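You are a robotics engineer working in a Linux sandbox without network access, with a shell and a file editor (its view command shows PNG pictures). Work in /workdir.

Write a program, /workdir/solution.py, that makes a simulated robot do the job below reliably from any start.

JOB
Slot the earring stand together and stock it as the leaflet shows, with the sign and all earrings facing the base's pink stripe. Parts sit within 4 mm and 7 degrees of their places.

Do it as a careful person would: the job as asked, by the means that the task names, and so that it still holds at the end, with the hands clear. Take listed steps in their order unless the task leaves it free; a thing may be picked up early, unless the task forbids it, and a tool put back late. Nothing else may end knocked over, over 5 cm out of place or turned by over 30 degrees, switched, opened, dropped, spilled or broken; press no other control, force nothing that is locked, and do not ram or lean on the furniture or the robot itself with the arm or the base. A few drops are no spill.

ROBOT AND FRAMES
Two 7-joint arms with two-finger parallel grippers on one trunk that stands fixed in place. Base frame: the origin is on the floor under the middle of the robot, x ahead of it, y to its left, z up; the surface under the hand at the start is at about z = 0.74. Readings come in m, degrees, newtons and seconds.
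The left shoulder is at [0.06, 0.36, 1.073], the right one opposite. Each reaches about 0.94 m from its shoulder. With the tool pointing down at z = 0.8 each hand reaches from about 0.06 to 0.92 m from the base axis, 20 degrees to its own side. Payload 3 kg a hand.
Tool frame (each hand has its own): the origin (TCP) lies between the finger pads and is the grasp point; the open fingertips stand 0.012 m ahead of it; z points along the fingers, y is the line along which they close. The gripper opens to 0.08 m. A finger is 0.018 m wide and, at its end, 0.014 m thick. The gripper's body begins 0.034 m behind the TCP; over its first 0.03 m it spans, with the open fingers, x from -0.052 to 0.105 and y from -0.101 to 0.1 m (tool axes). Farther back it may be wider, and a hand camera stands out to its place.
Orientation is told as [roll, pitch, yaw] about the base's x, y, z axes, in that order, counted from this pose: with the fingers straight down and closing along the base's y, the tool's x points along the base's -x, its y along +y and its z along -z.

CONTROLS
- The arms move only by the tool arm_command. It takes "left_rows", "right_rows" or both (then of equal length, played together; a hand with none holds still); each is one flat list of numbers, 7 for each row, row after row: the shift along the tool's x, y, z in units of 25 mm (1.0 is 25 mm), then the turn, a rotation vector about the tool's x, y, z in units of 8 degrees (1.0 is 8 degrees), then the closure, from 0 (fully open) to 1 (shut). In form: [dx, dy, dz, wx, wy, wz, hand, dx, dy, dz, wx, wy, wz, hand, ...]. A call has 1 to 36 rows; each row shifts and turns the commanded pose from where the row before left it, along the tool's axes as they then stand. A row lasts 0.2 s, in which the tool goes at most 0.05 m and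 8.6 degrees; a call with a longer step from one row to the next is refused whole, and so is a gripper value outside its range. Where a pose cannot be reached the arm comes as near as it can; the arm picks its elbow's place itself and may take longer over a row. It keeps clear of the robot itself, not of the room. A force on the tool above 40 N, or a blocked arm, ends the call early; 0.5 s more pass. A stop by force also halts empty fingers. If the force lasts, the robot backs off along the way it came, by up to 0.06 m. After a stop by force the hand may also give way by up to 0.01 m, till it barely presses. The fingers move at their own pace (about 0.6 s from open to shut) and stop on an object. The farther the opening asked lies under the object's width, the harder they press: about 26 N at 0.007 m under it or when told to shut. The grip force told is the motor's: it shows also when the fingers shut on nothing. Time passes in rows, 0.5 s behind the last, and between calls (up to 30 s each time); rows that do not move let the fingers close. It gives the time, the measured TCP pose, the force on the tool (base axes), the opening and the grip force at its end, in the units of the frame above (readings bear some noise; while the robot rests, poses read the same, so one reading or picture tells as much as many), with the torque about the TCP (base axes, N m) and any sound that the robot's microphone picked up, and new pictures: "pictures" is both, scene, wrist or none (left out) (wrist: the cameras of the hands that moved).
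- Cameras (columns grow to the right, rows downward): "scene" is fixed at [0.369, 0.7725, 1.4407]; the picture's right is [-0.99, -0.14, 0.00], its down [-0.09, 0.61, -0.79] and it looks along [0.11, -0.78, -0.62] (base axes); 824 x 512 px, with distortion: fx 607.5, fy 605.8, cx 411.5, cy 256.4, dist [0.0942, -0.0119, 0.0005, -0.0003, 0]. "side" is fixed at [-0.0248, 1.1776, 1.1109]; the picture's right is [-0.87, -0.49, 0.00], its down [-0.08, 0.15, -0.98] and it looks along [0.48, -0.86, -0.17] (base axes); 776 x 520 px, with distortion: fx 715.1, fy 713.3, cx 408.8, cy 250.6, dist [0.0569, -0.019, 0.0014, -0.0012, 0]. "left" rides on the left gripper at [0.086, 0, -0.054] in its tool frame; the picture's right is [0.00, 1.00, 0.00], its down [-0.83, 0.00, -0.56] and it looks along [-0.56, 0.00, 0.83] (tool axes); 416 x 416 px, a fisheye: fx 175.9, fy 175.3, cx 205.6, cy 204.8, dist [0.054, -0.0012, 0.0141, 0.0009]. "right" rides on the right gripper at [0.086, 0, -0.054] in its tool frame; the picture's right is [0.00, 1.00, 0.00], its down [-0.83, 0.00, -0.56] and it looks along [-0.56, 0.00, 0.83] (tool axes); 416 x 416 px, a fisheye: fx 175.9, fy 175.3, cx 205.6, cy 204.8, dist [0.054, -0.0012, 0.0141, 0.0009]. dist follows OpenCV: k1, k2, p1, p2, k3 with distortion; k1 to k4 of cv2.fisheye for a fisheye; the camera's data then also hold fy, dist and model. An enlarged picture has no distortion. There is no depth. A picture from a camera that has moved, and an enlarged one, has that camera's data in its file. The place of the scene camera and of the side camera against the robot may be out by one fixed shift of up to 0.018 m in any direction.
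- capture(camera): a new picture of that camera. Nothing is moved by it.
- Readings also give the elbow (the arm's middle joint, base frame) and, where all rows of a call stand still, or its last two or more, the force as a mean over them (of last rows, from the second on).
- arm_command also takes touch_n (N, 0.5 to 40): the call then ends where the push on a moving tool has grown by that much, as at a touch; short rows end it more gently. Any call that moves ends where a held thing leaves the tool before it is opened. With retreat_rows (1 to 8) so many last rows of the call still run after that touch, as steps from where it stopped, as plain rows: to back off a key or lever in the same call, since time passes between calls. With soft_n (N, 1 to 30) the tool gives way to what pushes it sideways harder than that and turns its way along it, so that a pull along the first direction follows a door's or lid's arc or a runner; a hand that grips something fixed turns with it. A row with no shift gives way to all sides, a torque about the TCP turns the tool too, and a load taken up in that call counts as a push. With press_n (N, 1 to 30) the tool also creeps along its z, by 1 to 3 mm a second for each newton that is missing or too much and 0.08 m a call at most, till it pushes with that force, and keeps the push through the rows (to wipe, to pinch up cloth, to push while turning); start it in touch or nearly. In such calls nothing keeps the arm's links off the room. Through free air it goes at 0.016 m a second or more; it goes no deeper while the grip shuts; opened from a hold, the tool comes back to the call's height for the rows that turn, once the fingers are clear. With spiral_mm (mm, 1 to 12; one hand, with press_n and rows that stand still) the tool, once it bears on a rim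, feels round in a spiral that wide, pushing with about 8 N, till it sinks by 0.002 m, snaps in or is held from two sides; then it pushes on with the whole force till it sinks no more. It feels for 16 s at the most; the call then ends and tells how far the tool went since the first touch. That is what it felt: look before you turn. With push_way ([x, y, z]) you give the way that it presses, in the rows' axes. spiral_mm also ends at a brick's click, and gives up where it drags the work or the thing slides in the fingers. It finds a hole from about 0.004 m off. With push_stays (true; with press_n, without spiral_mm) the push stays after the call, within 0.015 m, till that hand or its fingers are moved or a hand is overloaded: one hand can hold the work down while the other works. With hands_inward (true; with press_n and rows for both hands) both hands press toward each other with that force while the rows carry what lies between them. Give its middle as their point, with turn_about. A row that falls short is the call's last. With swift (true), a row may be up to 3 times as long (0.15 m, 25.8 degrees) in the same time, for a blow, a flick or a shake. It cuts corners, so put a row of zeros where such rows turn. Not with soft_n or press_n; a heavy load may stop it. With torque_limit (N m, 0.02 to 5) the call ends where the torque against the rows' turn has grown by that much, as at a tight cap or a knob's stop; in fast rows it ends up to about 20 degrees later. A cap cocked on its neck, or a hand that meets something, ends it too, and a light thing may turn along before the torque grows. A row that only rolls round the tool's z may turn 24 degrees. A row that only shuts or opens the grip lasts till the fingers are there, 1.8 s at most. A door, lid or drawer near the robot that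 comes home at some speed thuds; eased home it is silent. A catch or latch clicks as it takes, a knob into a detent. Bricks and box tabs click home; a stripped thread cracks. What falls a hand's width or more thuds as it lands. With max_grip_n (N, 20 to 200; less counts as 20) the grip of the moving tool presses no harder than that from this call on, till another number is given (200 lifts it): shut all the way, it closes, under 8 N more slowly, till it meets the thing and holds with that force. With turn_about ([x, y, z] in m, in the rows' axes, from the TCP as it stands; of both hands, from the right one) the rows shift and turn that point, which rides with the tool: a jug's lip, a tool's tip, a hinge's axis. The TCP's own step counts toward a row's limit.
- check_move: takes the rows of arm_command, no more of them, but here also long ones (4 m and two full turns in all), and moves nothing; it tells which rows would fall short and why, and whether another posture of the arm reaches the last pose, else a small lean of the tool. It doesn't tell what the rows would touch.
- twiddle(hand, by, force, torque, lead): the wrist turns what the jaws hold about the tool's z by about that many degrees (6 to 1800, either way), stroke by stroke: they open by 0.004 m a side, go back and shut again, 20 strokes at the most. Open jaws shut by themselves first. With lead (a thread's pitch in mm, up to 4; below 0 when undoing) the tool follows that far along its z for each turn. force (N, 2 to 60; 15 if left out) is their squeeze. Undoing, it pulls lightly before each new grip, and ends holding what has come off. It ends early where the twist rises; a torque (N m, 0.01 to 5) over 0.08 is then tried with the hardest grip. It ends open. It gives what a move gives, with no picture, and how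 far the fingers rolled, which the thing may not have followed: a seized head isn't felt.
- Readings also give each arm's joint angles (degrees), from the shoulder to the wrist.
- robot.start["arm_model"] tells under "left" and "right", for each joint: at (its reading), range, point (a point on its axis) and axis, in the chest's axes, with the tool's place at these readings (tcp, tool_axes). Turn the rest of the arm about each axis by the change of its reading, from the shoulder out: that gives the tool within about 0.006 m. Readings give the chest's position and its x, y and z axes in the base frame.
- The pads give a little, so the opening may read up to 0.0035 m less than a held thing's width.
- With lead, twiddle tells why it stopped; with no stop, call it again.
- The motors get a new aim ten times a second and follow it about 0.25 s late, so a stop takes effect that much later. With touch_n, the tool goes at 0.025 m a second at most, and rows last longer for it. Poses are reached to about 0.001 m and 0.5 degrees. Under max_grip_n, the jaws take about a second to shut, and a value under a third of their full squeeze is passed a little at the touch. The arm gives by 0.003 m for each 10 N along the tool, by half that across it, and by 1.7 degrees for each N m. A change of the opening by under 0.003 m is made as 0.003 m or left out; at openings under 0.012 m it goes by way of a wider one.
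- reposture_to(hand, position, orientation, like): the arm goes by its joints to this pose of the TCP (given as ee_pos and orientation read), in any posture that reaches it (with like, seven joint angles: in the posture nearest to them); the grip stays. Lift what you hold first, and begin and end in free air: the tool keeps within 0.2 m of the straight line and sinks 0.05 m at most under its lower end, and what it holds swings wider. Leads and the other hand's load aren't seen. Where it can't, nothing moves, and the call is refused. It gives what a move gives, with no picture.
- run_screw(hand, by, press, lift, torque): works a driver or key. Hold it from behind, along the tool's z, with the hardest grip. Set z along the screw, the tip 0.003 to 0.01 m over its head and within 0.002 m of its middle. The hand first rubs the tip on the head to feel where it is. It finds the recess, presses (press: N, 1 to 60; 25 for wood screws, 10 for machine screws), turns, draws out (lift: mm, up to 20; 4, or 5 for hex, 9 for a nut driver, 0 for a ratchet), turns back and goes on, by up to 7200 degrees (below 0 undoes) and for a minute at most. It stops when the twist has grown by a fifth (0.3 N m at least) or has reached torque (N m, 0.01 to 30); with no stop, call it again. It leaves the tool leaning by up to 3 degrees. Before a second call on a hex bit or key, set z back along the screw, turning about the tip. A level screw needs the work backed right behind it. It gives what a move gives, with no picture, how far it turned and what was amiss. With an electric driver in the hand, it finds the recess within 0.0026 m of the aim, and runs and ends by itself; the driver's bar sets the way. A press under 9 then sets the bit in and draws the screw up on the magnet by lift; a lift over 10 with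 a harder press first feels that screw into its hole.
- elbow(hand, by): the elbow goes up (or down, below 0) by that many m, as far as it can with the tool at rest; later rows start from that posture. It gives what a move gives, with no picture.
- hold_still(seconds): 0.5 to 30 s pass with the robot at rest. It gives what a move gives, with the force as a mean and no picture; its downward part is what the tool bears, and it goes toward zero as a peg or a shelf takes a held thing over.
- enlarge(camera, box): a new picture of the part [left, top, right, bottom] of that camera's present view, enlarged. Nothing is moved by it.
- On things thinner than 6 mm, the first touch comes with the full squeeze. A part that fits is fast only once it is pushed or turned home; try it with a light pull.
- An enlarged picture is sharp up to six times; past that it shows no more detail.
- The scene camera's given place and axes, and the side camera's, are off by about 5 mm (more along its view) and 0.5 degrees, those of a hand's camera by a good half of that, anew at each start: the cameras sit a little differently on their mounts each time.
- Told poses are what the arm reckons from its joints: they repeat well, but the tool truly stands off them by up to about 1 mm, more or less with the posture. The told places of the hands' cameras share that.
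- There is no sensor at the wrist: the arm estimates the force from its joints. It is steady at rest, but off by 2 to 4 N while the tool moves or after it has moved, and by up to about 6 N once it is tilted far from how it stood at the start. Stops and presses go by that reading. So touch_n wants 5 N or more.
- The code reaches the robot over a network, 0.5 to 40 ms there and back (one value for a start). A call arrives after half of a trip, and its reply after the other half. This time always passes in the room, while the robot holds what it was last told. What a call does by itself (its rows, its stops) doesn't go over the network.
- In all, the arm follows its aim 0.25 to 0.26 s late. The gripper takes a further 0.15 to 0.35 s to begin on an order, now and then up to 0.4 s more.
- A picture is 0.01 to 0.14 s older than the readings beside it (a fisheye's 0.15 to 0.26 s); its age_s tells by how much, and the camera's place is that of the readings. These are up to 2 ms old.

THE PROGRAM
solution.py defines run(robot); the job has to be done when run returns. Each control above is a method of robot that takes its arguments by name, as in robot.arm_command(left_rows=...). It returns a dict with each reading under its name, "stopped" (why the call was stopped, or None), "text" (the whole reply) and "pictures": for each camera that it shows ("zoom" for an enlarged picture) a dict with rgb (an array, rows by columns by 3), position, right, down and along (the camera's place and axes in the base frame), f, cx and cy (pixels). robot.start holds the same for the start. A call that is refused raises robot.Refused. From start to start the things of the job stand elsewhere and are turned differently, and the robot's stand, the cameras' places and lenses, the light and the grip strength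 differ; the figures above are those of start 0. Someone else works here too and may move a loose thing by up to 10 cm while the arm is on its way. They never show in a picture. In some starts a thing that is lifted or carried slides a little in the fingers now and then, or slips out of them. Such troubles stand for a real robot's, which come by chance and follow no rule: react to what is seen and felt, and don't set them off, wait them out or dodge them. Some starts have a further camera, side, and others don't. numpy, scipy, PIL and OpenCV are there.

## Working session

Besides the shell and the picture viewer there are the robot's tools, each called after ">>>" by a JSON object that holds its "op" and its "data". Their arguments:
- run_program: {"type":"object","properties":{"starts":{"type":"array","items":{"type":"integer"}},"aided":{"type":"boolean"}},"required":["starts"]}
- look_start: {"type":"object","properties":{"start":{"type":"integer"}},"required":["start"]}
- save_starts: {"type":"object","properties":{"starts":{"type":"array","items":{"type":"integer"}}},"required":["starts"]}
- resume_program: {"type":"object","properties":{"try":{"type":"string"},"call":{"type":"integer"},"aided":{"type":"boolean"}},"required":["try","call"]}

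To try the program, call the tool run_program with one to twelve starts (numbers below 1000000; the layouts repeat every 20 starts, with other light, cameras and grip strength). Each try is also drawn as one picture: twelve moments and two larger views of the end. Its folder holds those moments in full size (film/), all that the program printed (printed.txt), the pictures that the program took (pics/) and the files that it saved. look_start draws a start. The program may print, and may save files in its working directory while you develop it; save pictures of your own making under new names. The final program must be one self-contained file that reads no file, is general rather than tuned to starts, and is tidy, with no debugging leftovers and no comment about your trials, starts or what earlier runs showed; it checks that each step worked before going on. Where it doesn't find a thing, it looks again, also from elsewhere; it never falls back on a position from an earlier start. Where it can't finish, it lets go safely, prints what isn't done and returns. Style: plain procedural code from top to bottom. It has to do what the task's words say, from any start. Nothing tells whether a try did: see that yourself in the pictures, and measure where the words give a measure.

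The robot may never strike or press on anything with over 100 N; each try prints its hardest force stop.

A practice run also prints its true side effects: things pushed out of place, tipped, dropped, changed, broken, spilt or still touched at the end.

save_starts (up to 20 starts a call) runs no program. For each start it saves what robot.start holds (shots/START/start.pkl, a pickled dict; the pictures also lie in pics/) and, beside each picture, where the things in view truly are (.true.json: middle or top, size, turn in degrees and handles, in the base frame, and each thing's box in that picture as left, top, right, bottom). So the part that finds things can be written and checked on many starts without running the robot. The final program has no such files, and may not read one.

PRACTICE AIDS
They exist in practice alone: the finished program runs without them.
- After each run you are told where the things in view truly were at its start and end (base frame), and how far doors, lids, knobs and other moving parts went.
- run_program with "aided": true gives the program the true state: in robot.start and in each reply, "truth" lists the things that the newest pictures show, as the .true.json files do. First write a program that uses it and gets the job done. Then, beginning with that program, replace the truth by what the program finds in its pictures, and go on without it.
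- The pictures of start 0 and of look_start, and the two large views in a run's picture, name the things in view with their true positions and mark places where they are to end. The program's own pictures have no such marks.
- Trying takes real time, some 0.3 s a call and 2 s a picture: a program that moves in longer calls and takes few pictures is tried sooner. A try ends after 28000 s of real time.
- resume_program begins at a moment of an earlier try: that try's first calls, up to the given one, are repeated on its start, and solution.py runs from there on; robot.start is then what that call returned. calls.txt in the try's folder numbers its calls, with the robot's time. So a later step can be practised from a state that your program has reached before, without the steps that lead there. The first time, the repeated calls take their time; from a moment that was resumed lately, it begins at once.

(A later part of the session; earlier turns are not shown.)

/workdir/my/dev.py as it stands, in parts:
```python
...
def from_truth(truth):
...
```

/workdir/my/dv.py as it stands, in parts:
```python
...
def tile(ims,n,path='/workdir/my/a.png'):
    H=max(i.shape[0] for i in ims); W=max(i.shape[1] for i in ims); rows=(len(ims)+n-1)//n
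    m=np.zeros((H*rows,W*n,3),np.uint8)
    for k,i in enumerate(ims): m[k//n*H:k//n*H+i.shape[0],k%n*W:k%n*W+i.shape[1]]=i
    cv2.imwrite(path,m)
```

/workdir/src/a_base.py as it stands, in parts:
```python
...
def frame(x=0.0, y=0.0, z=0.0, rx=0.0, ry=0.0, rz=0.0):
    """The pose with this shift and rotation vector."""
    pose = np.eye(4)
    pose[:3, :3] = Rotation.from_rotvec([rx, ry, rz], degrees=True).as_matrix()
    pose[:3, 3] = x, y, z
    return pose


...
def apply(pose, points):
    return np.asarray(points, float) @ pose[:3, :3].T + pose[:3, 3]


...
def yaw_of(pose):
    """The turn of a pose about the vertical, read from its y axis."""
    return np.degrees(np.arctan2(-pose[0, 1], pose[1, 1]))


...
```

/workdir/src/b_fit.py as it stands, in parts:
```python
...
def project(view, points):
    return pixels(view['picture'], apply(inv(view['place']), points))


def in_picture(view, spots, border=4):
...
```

```bash
cd /workdir && cat my/dev.py my/r1.py my/r2.py my/r3.py my/dv.py my/show.py my/build.sh; ls shots/0 shots/0/pics runs | head -60; cat shots/0/pics/*scene*.true.json | head -c 3000
```

```text
import pickle
np.set_printoptions(precision=2, suppress=True, linewidth=170)
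LOG = []


def note(tag, view, model, found, prior, pivot=None):
    pivot = prior if pivot is None else pivot
    print(' ', len(LOG), tag, round(found['support'], 2), six(inv(pivot) @ found['pose'] @ inv(prior) @ pivot))
    LOG.append({'tag': tag, 'view': view, 'model': model, 'pose': found['pose'], 'prior': prior, 'pivot': pivot,
                'solids': solids_around([]), 'support': found['support']})


def save(name='state'):
    pickle.dump(LOG, open('log.pkl', 'wb'))
    pickle.dump({k: v for k, v in state.items() if k != 'robot'}, open(name + '.pkl', 'wb'))


def from_truth(truth):
    things = []
    for t in truth:
        c = np.array(t['centre']) * 1000
        pose = frame(*c, rz=t['yaw'])
        n = t['name']
        if n == 'stand base':
            things.insert(0, make('base', pose @ frame(z=10)))
            things[0]['place'] = np.eye(4)
        elif n == 'stepped side':
            things.append(make('side', pose @ frame(0, -9, -81.5)))
        elif n == 'card rail':
            things.append(make('rail', pose @ frame(z=7.5)))
        elif n == 'header sign':
            things.append(make('sign', pose @ frame(z=-26)))
        elif 'card' in n:
            things.append(make('card', pose @ frame(z=-29), colour=n.split()[0]))
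    return things


def loose(kind, colour=None):
    return [t for t in state['things'] if t['kind'] == kind and t['place'] is None and t.get('colour') == colour]


def watch(tag, pose):
    if WATCH:
        view = look('left', apply(pose, [(-30, -30, -10), (30, 30, 90)]), margin=2)
        print(' ', len(LOG), 'watch', tag)
        LOG.append({'tag': tag, 'view': view})


WATCH = False


def restore(robot, path):
    state.update(pickle.load(open(path, 'rb')))
    state['robot'] = robot
    state['readings'].update(robot.start)

def run(robot):
    begin(robot)
    state['things'] = from_truth(robot.start['truth'])
    try:
        for hand in OTHER:
            drive(hand, [raised(tool(hand), 1110 - tool(hand)[2, 3])])
        for hand in OTHER:
            park(OTHER[hand])
            calibrate(hand, stand())
        steps = [('side', [frame(x)]) for x in (-85, 85)]
        steps += [('rail', [frame(0, y, z + 15, rz=r) for r in (0, 180)]) for y, z in TIERS]
        steps += [('sign', [frame(0, 72, 145)])]
        for k, (kind, places) in enumerate(steps):
            cost, hand, thing, grasp, place = plan(loose(kind), places)
            print(kind, hand, round(cost, 2), six(grasp @ DOWN), state['readings']['time'])
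            take(hand, thing, grasp)
            measure_hold(hand)
            put(hand, place)
            save('state%d' % k)
        park('left')
    finally:
        save()

def run(robot):
    restore(robot, '/workdir/runs/008_start0/state.pkl')
    state['trays'] = [(frame(479, -331, 758), [(-90, 90, -190, 90, -18, 0)])]
    for t in state['things']:
        t['shape'] = BASE if t['kind'] == 'base' else KINDS[t['kind']]['shape']
    rails = sorted([t for t in state['things'] if t['kind'] == 'rail'], key=lambda t: -t['pose'][2, 3])
    try:
        for rail, colour in zip(rails, ('purple', 'teal', 'yellow')):
            for column in COLUMNS:
                cost, hand, thing, grasp, place = plan(loose('card', colour), [frame(column, *rail['place'][1:3, 3] - [0, 10])])
                print(colour, hand, round(cost, 2), six(grasp @ DOWN), state['readings']['time'])
                take(hand, thing, grasp)
                measure_hold(hand)
                put_card(hand, rail, column)
        go('right', frame(340, -430, 1080) @ DOWN)
        go('left', frame(200, 550, 1080) @ DOWN)
    finally:
        save()

def run(robot):
    begin(robot)
    for hand in OTHER:
        drive(hand, [raised(tool(hand), max(1100 - tool(hand)[2, 3], 0))])
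    for hand in OTHER:
        go(hand, watching((330, 220 * OUTWARD[hand], TABLE), 0, 430, 0, 10))
    for hand in OTHER:
        for x in (420, 700):
            for y in (60, 380):
                view = look(hand, [(x + a, y * OUTWARD[hand] + b, TABLE) for a in (-160, 160) for b in (-190, 190)], margin=0)
                LOG.append({'tag': hand, 'view': view})
    LOG.append({'tag': 'leaflet', 'view': look('left', [(x, y, z) for x, z in ((600, 740), (900, 1060)) for y in (-100, 600)], margin=0)})
    for hand in OTHER:
        LOG.append({'tag': hand, 'view': view_of(hand, call('capture', camera=hand)['pictures'][hand])})
    LOG.append({'truth': robot.start['truth']})
    pickle.dump(LOG, open('log.pkl', 'wb'))
import sys,pickle,time,glob,os
src=''.join(open(f).read() for f in sorted(glob.glob('/workdir/src/*.py')))
exec(compile(src,'sol','exec'))
np.set_printoptions(precision=2,suppress=True,linewidth=180)
def told(p):
    T=np.eye(4); T[:3,:3]=Rotation.from_matrix(np.c_[p['right'],p['down'],p['along']]).as_matrix(); T[:3,3]=np.array(p['position'])*1000; return T
def draw(view,model,pose,solids=(),marks=None,sc=2):
    im=cv2.resize(view['picture']['rgb'][...,::-1].copy(),None,fx=sc,fy=sc,interpolation=cv2.INTER_CUBIC)
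    e=edge_evidence(view,model,pose,pose,np.ones(6)*0.01,list(solids))
    if e is not None:
        _,w=matches(e,np.zeros((1,6)),1.5)
        for s,k in zip(e['spots'],w[0]):
            cv2.circle(im,tuple(np.round(((s+0.5)*sc-0.5)*16).astype(int).tolist()),20,(0,255,0) if k>0.3 else (255,0,255),-1,cv2.LINE_AA,4)
    return im
def tile(ims,n,path='/workdir/my/a.png'):
    H=max(i.shape[0] for i in ims); W=max(i.shape[1] for i in ims); rows=(len(ims)+n-1)//n
    m=np.zeros((H*rows,W*n,3),np.uint8)
    for k,i in enumerate(ims): m[k//n*H:k//n*H+i.shape[0],k%n*W:k%n*W+i.shape[1]]=i
    cv2.imwrite(path,m)
exec(open('/workdir/my/dv.py').read())
run=glob.glob('/workdir/runs/%03d_*'%int(sys.argv[1]))[0]
L=pickle.load(open(run+'/log.pkl','rb'))
n=int(sys.argv[2]); sc=float(sys.argv[3]); ims=[]
for a in sys.argv[4:]:
    l=L[int(a.rstrip('r'))]
    if a.endswith('r') or l.get('model') is None: im=cv2.resize(l['view']['picture']['rgb'][...,::-1].copy(),None,fx=sc,fy=sc,interpolation=cv2.INTER_CUBIC)
    else: im=draw(l['view'],l['model'],l['pose'],sc=sc)
    cv2.putText(im,a+' '+l['tag']+' %.2f'%l.get('support',0),(4,14),0,0.5,(0,255,255),1); ims.append(im)
tile(ims,n)
#!/bin/bash
# my/build.sh [dev files...]
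cd /workdir
python3 - "$@" <<'P'
import sys,glob
parts=[open(f).read().strip('\n') for f in sorted(glob.glob('src/*.py'))+sys.argv[1:]]
open('solution.py','w').write('\n\n\n'.join(parts)+'\n')
P
python3 -c "import ast;ast.parse(open('/workdir/solution.py').read())" && wc -l solution.py
runs:
002_start6
003_start0
004_start0
005_start0
006_start0
007_start0
008_start0
009_start0
010_start0
011_start11
011_start5
012_start20
012_start22
012_start24
012_start25
012_start27
012_start31
012_start33
012_start35
012_start36
012_start39

shots/0:
pics
start.pkl

shots/0/pics:
000_left.json
000_left.png
000_left.true.json
000_right.json
000_right.png
000_right.true.json
000_scene.json
000_scene.png
000_scene.true.json
000_side.json
000_side.png
000_side.true.json
{"time_s": 0.0, "things": [{"name": "stand base", "centre": [0.489, -0.088, 0.75], "size": [0.22, 0.18, 0.02], "yaw": -88.0, "tilt": 0, "foot_top_z": [0.74, 0.76], "box": [350, 223, 461, 313]}, {"name": "stepped side", "centre": [0.489, -0.438, 0.839], "size": [0.006, 0.15, 0.187], "yaw": -89.0, "tilt": 0, "foot_top_z": [0.746, 0.933], "box": [397, 91, 466, 169]}, {"name": "stepped side", "centre": [0.49, -0.488, 0.839], "size": [0.006, 0.15, 0.187], "yaw": -89.0, "tilt": 0, "foot_top_z": [0.746, 0.933], "box": [400, 81, 467, 158]}, {"name": "teal display card", "centre": [0.428, -0.277, 0.777], "size": [0.044, 0.002, 0.058], "yaw": -89.0, "tilt": 2, "foot_top_z": [0.748, 0.806], "box": [451, 182, 454, 214]}, {"name": "purple display card", "centre": [0.429, -0.332, 0.777], "size": [0.044, 0.002, 0.058], "yaw": -89.0, "tilt": 2, "foot_top_z": [0.748, 0.806], "box": [454, 169, 456, 196]}, {"name": "yellow display card", "centre": [0.43, -0.387, 0.777], "size": [0.044, 0.002, 0.058], "yaw": -89.0, "tilt": 2, "foot_top_z":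 [0.748, 0.806], "box": [455, 156, 458, 183]}, {"name": "yellow display card", "centre": [0.478, -0.276, 0.777], "size": [0.044, 0.002, 0.058], "yaw": -89.0, "tilt": 2, "foot_top_z": [0.748, 0.806], "box": [427, 181, 431, 212]}, {"name": "teal display card", "centre": [0.479, -0.331, 0.777], "size": [0.044, 0.002, 0.058], "yaw": -89.0, "tilt": 2, "foot_top_z": [0.748, 0.806], "box": [429, 167, 433, 196]}, {"name": "purple display card", "centre": [0.48, -0.386, 0.777], "size": [0.044, 0.002, 0.058], "yaw": -89.0, "tilt": 2, "foot_top_z": [0.748, 0.806], "box": [431, 154, 435, 183]}, {"name": "purple display card", "centre": [0.528, -0.276, 0.777], "size": [0.044, 0.002, 0.058], "yaw": -89.0, "tilt": 2, "foot_top_z": [0.748, 0.806], "box": [401, 179, 406, 211]}, {"name": "yellow display card", "centre": [0.529, -0.331, 0.777], "size": [0.044, 0.002, 0.058], "yaw": -89.0, "tilt": 2, "foot_top_z": [0.748, 0.806], "box": [405, 165, 410, 196]}, {"name": "teal display card", "centre": [0.53, -0.385, 0.777], "size": [0.044, 0.002, 0.058], "yaw": -89.0, "tilt": 2, "foot_top_z": [0.748, 0.806], "box": [408, 154, 413, 183]}, {"name": "card rail", "centre": [0.368, 0.175, 0.761], "size": [0.21, 0.026, 0.015], "yaw": -82.0, "tilt": 0, "foot_top_z": [0.754, 0.769], "box": [453, 323, 483, 443]}, {"name": "card rail", "centre": [0.422, 0.183, 0.761], "size": [0.21, 0.026, 0.015], "yaw": -82.0, "tilt": 0, "foot_top_z": [0.754, 0.769], "box": [419, 324, 441, 443]}, {"name": "card rail", "centre": [0.477, 0.191, 0.761], "size": [0.21, 0.026, 0.015], "yaw": -82.0, "tilt": 0, "foot_top_z": [0.754, 0.769], "box": [380, 324, 401, 444]}, {"name": "header sign", "centre": [0.531, 0.199, 0.77], "size": [0.2, 0.004, 0.052], "yaw": -82.0, "tilt": 0, "foot_top_z": [0.744, 0.796], "box": [345, 316,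 360, 441]}]}
```

```bash
cd /workdir && cat > my/v1.py <<'EOF'
import pickle, sys, numpy as np, cv2
exec(open('my/dv.py').read())
L = pickle.load(open(f'runs/012_start{sys.argv[1]}/log.pkl','rb'))
ims=[cv2.resize(e['view']['picture']['rgb'],(500,500)) for e in L[:11]]
print([e['view']['picture']['rgb'].shape for e in L[:11]], [round(e['view']['picture']['f']) for e in L[:11]])
ims.append(ims[0]*0)
im=np.vstack([np.hstack(ims[i:i+4]) for i in (0,4,8)])
cv2.imwrite('my/a.png',im[...,::-1])
EOF
python my/v1.py 22
```

```text
[(416, 416, 3), (416, 416, 3), (416, 416, 3), (416, 416, 3), (416, 416, 3), (416, 416, 3), (416, 416, 3), (416, 416, 3), (416, 416, 3), (416, 416, 3), (416, 416, 3)] [184, 183, 476, 478, 183, 184, 477, 475, 239, 176, 176]
```

View /workdir/my/a.png

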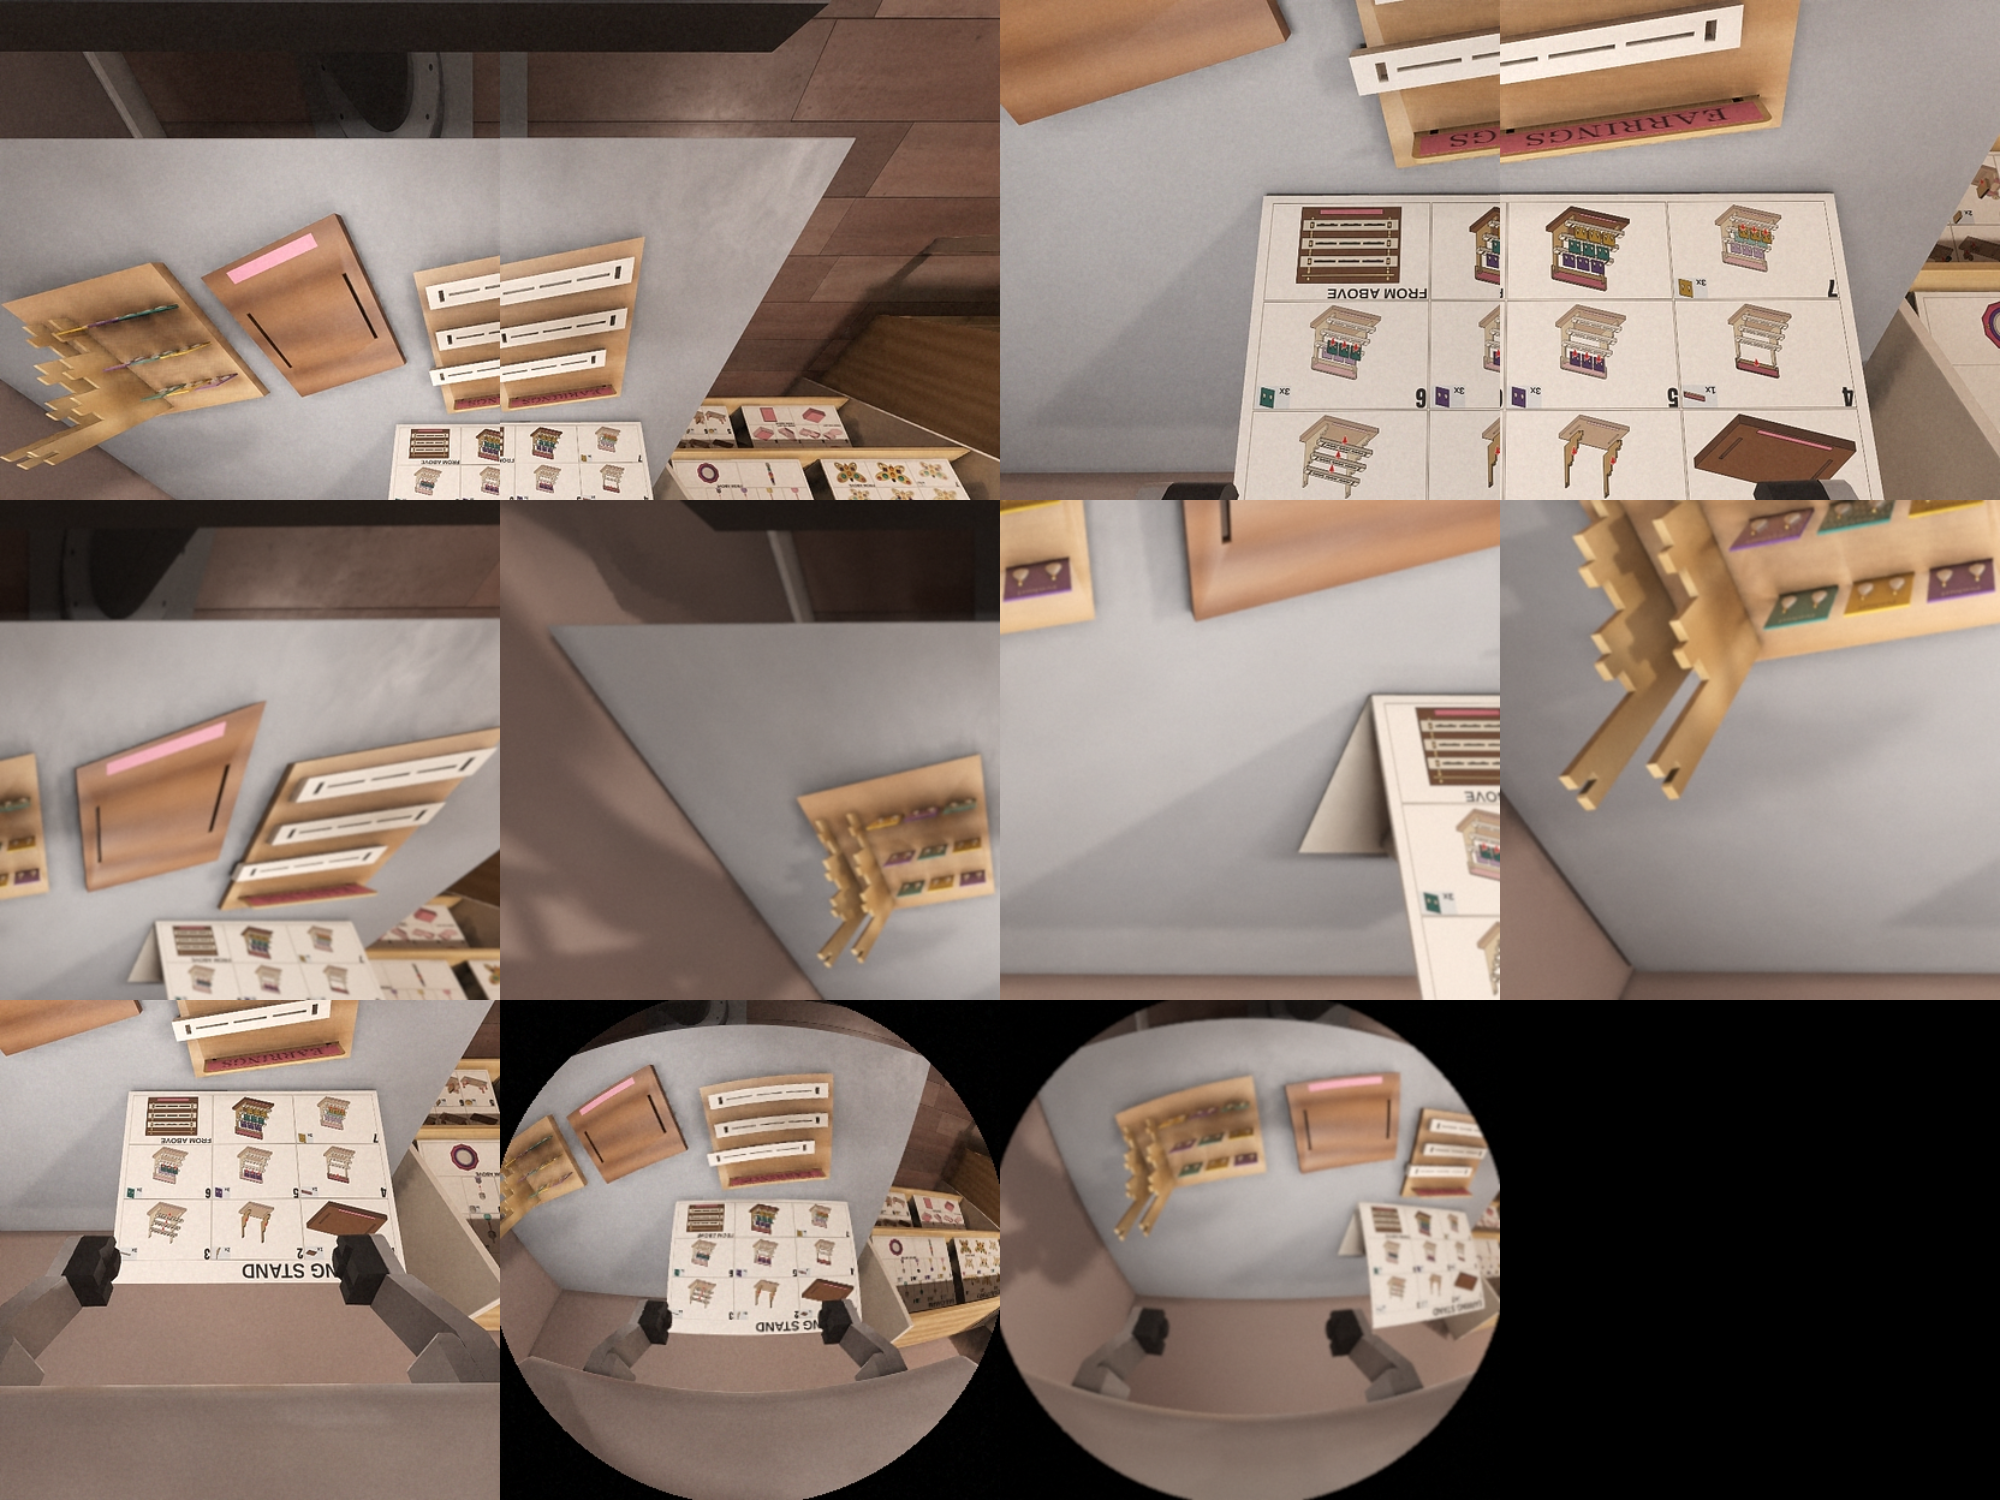

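```bash
cd /workdir && cat > my/v1.py <<'EOF'
import pickle, sys, numpy as np, cv2
ims=[]
for s in (20,22,24,25,27,31,33,35,36,39):
    L = pickle.load(open(f'runs/012_start{s}/log.pkl','rb'))
    im=L[8]['view']['picture']['rgb'][::-1,::-1]
    im=cv2.resize(im,(500,500),interpolation=cv2.INTER_CUBIC)[150:]
    cv2.putText(im,str(s),(4,20),0,0.7,(255,255,0),2)
    ims.append(im)
ims+= [ims[0]*0]*2
im=np.vstack([np.hstack(ims[i:i+4]) for i in (0,4,8)])
cv2.imwrite('my/a.png',im[...,::-1])
EOF
python my/v1.py
```

```text
(no output)
```

View /workdir/my/a.png

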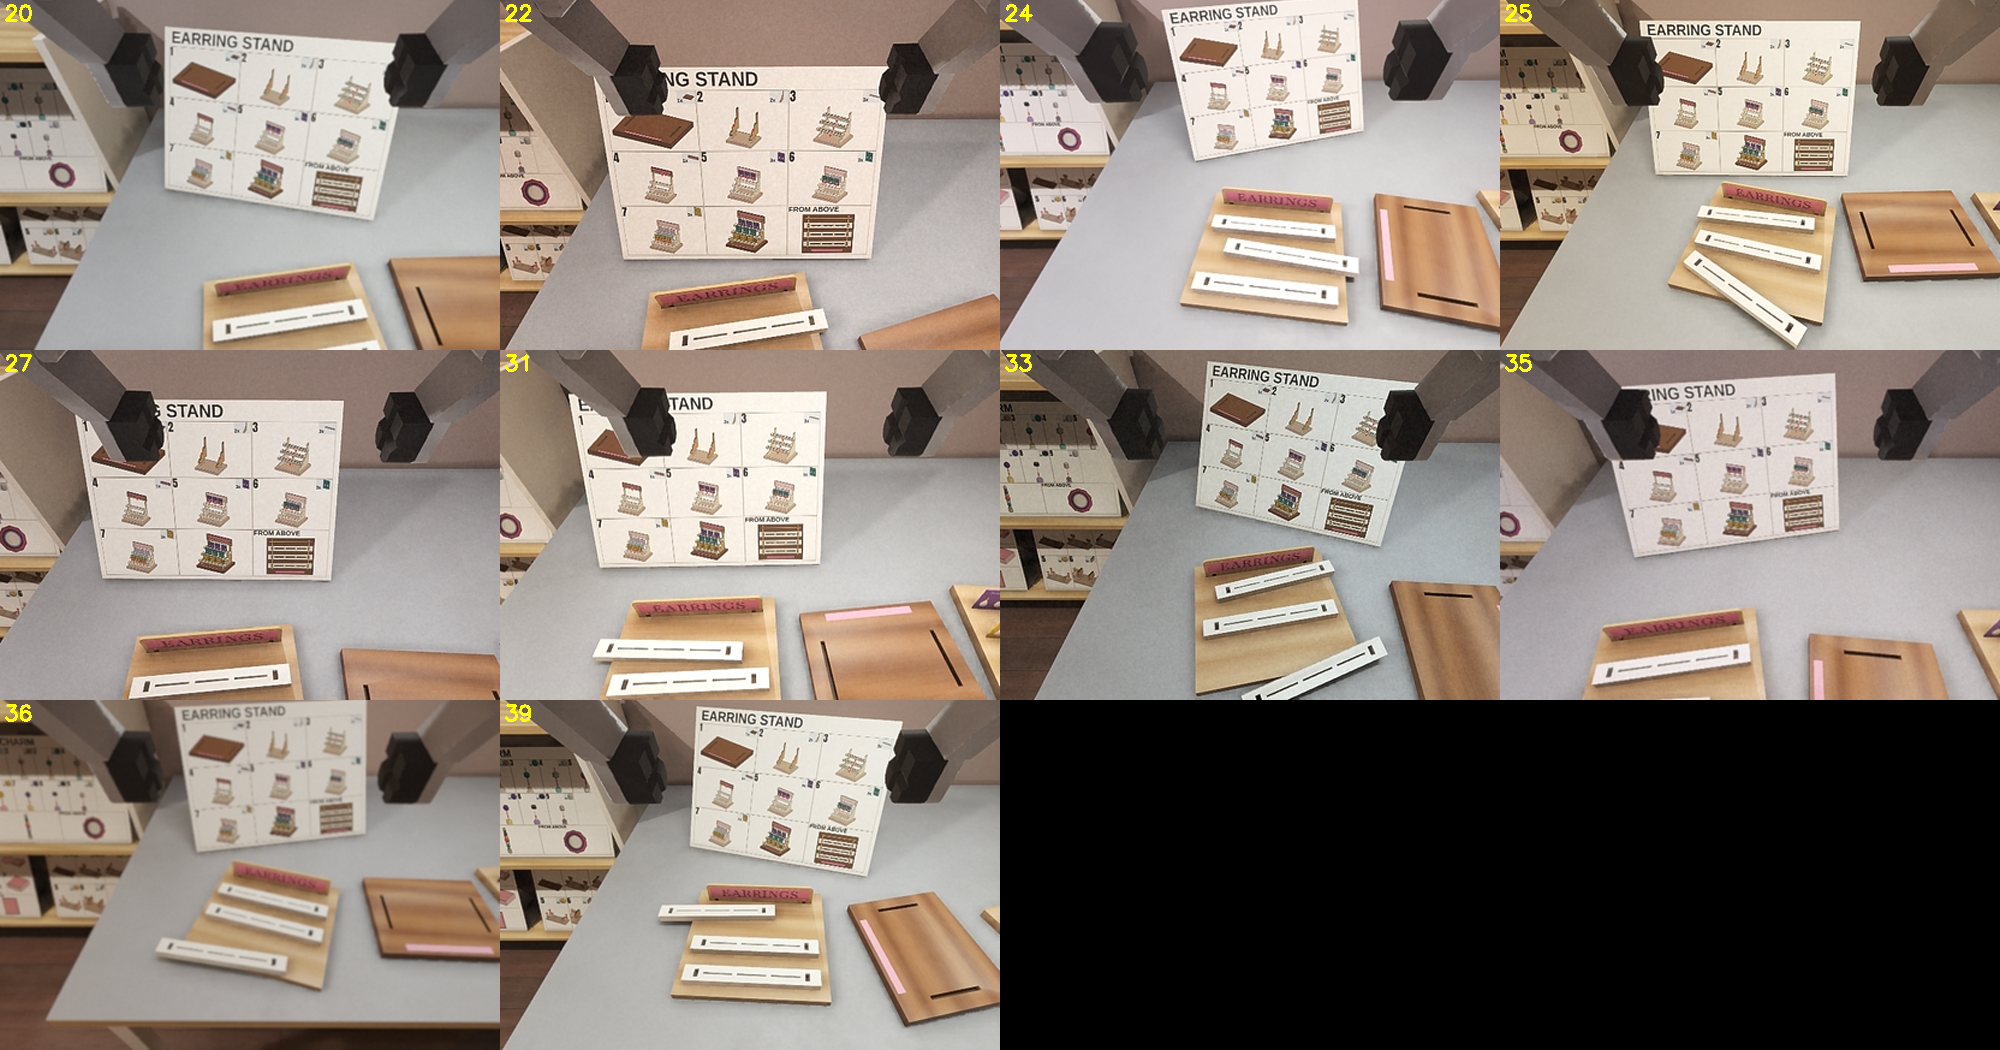

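```bash
cd /workdir && cat > my/v2.py <<'EOF'
exec(open('my/dv.py').read()); exec(open('my/dev.py').read())
ims=[]
for s,idx in ((22,(0,1)),(25,(0,1)),(24,(0,1)),(33,(0,1))):
    L = pickle.load(open(f'runs/012_start{s}/log.pkl','rb'))
    th=from_truth(L[11]['truth'])
    cards=[t for t in th if t['kind']=='card']
    c=np.mean([t['pose'][:3,3] for t in cards],0); yaw=np.mean([yaw_of(t['pose']) for t in cards])
    sign=[t for t in th if t['kind']=='sign'][0]
    for K,ii,(x0,x1,y0,y1) in ((frame(c[0],c[1],758,rz=yaw),(4,5,6,7),(-130,230,-140,140)),(frame(*sign['pose'][:2,3],754,rz=yaw_of(sign['pose'])),(0,1,2,3),(-180,180,-230,50))):
        X,Y=np.meshgrid(np.arange(x0,x1,0.7),np.arange(y1,y0,-0.7))
        P=apply(K,np.stack([X,Y,0*X],-1).reshape(-1,3))
        out=np.zeros(X.shape+(3,),np.uint8)
        for i in ii:
            v=L[i]['view']; sp=project(v,P); ok=in_picture(v,sp).reshape(X.shape)
            sp=sp.reshape(X.shape+(2,)).astype(np.float32)
            im=cv2.remap(v['picture']['rgb'],sp[...,0],sp[...,1],cv2.INTER_CUBIC)
            out[ok]=im[ok]
        out=out[...,::-1].copy()
        for x in range(-200,231,50):
            u=int((x-x0)/0.7); cv2.line(out,(u,0),(u,400),(0,255,0) if x==0 else (255,255,0),1); cv2.putText(out,str(x),(u+2,12),0,0.4,(0,0,255),1)
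        for y in range(-200,131,50):
            u=int((y1-y)/0.7); cv2.line(out,(0,u),(520,u),(0,255,0) if y==0 else (255,255,0),1); cv2.putText(out,str(y),(2,u-2),0,0.4,(0,0,255),1)
        ims.append(out)
tile(ims[::2]+ims[1::2],4)
EOF
python my/v2.py
```

```text
(no output)
```

View /workdir/my/a.png

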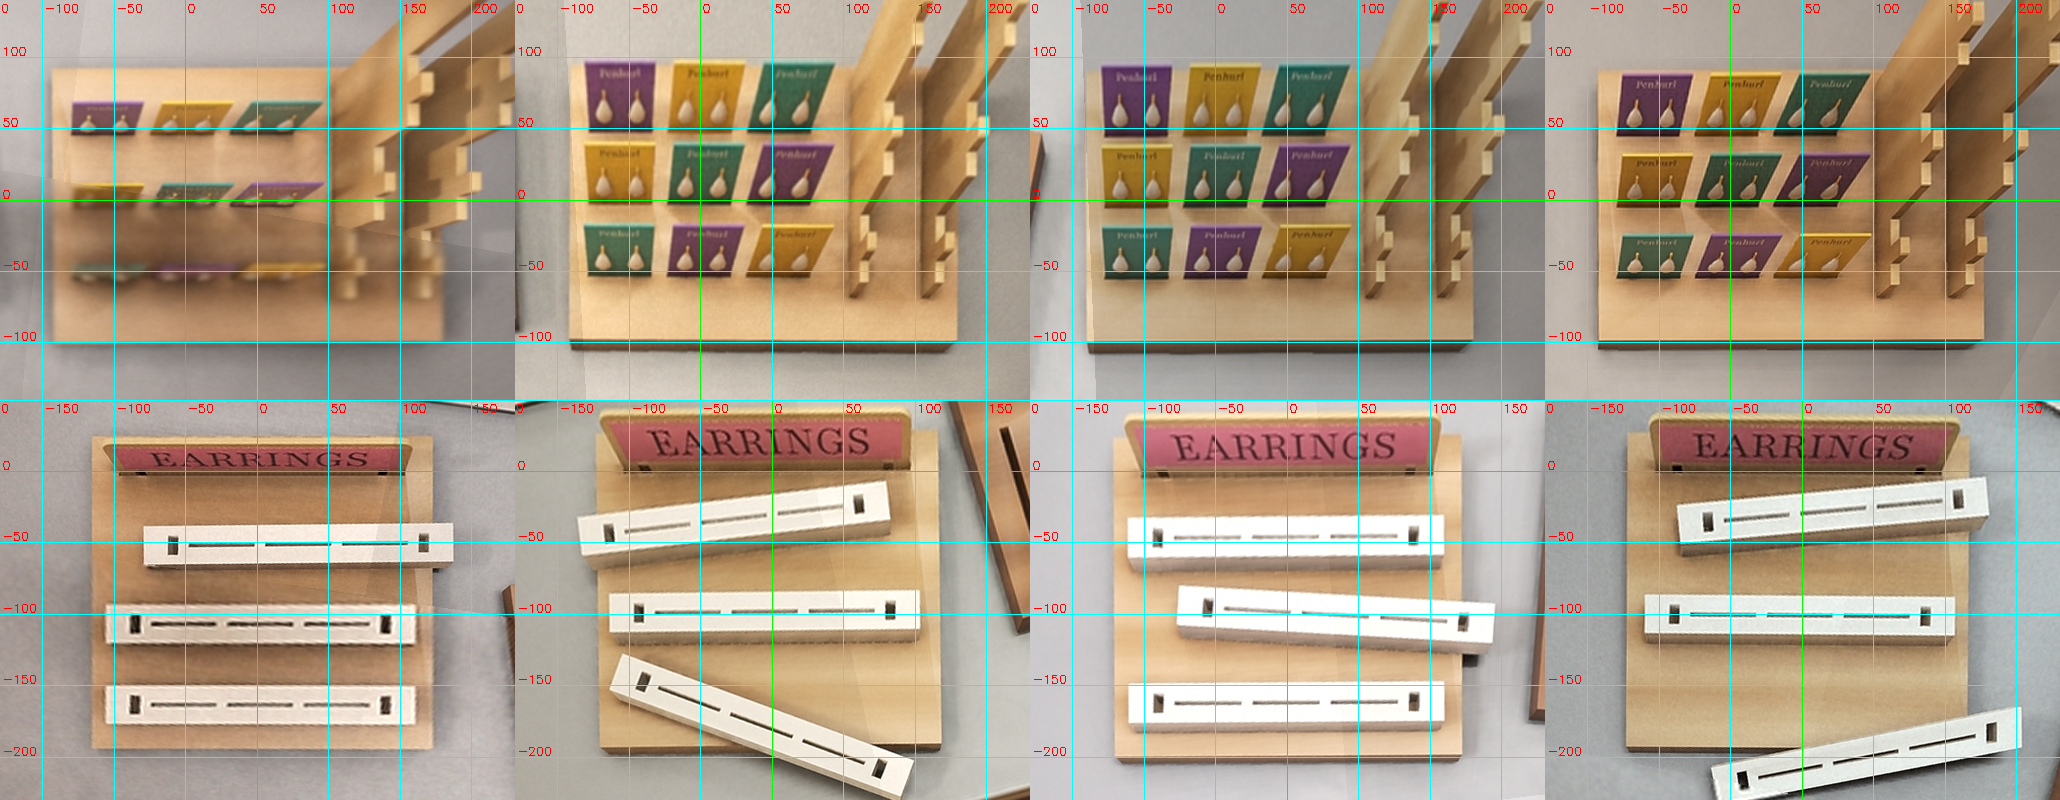

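```bash
cd /workdir && cat > my/v3.py <<'EOF'
exec(open('my/dv.py').read())
L = pickle.load(open(f'runs/012_start{sys.argv[1]}/log.pkl','rb'))
ims=[]
for i in (8,6,10):
    im=cv2.resize(L[i]['view']['picture']['rgb'][...,::-1],None,fx=2,fy=2,interpolation=cv2.INTER_CUBIC)
    ims.append(im)
tile(ims,3)
EOF
python my/v3.py 25
```

```text
(no output)
```

View /workdir/my/a.png

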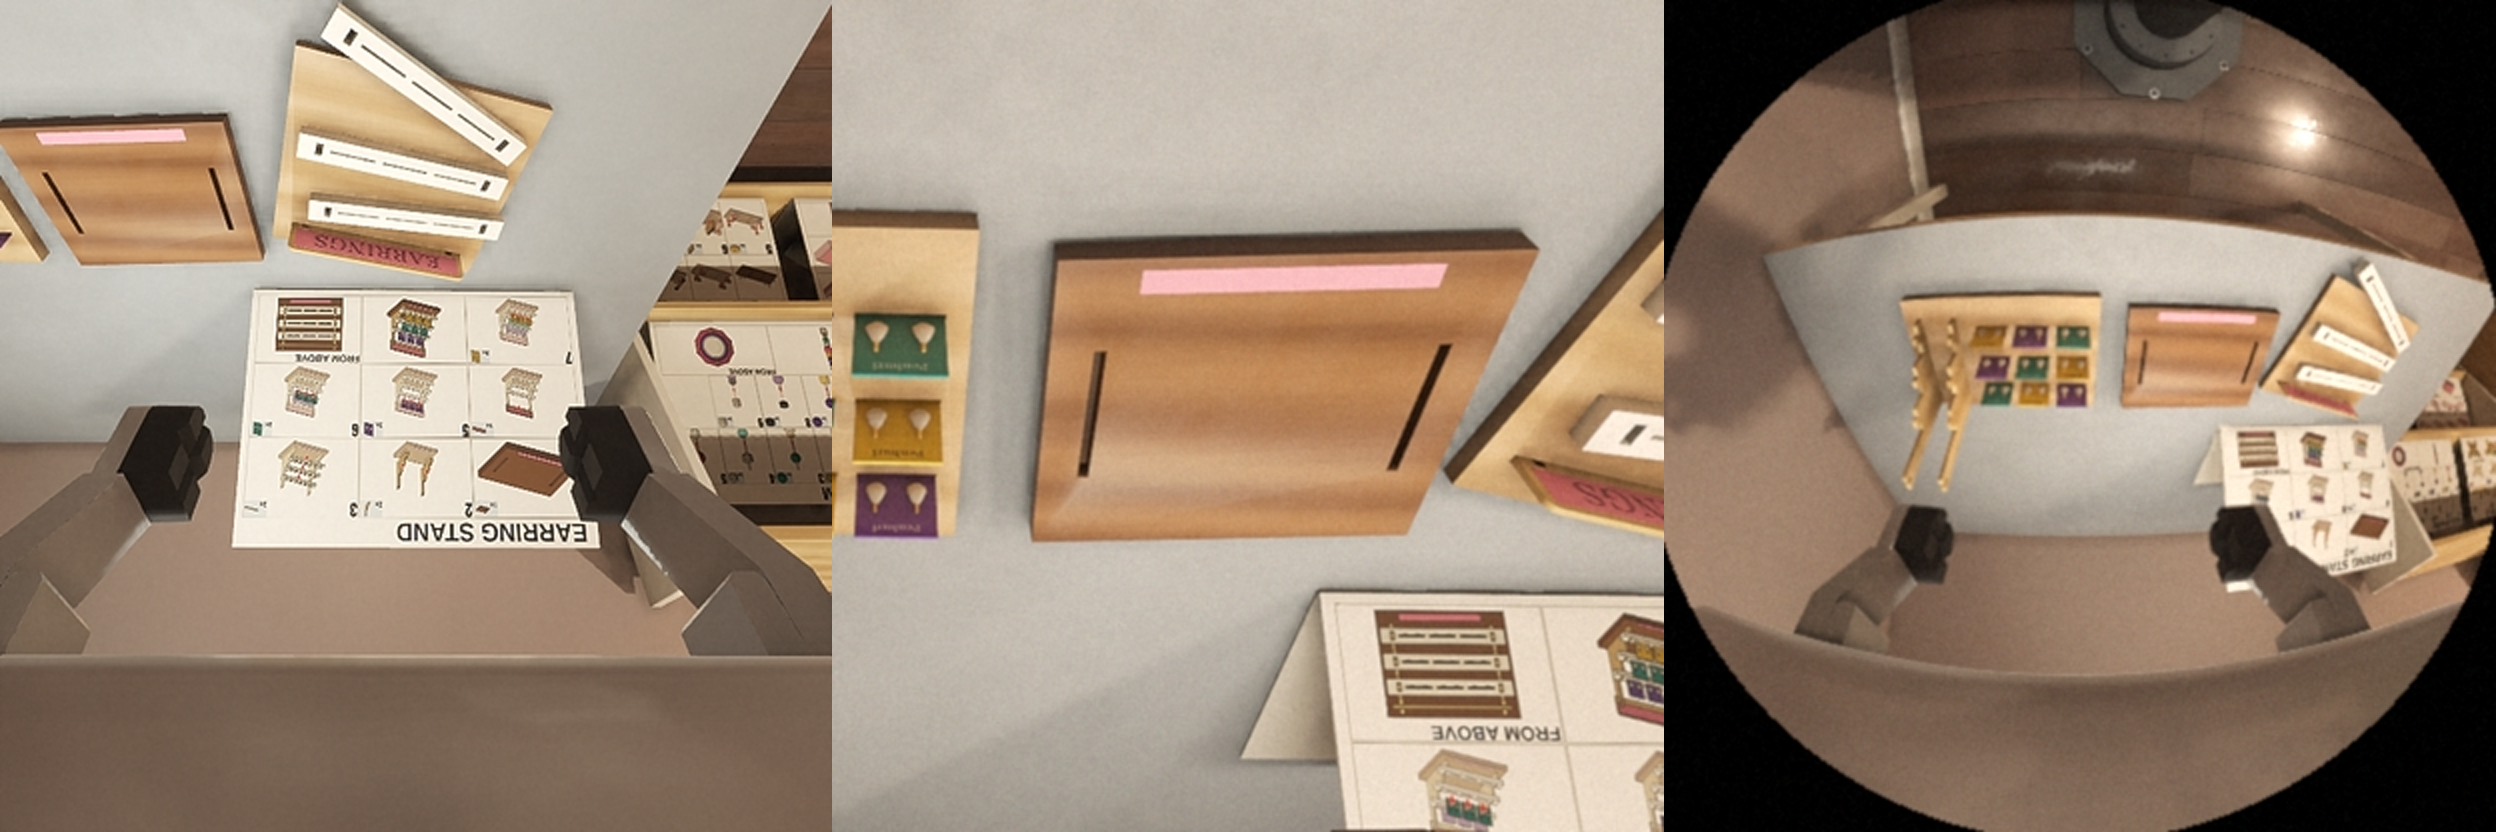

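```bash
cd /workdir && cat > my/v4.py <<'EOF'
exec(open('my/dv.py').read())
L = pickle.load(open(f'runs/012_start25/log.pkl','rb'))
px=lambda *p: (np.array(p,float)+0.5)/2-0.5
def corners(v):
    W,H,a=v[3:6]; T=frame(v[0],v[1],v[6],rz=v[2])@frame(rx=-a)
    return T,apply(T,[(W/2,0,0),(-W/2,0,0),(W/2,0,H),(-W/2,0,H)])
def res(v):
    T,c=corners(v)
    return np.r_[(project(L[8]['view'],c)-px((254,291),(574,293),(232,547),(600,547))).ravel(),(project(L[6]['view'],c[:1])-px((1318-832,595))).ravel(),(project(L[10]['view'],c[:1])-px((2222-1664,427))).ravel(),(v[6]-741)/2]
r=least_squares(res,[800,200,-90,350,280,20,741]); print(r.x,r.fun)
T,c=corners(r.x)
def back(view,spot,T,axis):
    f=lambda p:(project(view,apply(T,[np.insert(p,axis,0)]))-spot).ravel()
    return least_squares(f,[0,100]).x
print('rear foot',back(L[6]['view'],px(1240-832,757),frame(r.x[0],r.x[1],740,rz=r.x[2]),2))
for p in ((257,295),(570,296),(361,364),(468,365),(358,438),(471,439),(356,519),(474,520),(240,519)): print(p,back(L[8]['view'],px(*p),T,1))
EOF
python my/v4.py
```

```text
[795.28 262.58 -91.26 422.08 300.44  29.42 742.45] [ 0.54 -0.85 -0.24  0.18  0.33 -0.29  0.21  0.3  -0.14 -0.08 -1.    0.19  0.73]
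rear foot [210.11 192.64]
(257, 295) [207.89   7.63]
(570, 296) [-205.95    3.65]
(361, 364) [69.64 95.13]
(468, 365) [-66.16  95.04]
(358, 438) [ 71.31 183.28]
(471, 439) [-66.19 183.48]
(356, 519) [ 71.5  271.78]
(474, 520) [-65.89 272.31]
(240, 519) [205.37 272.29]
```

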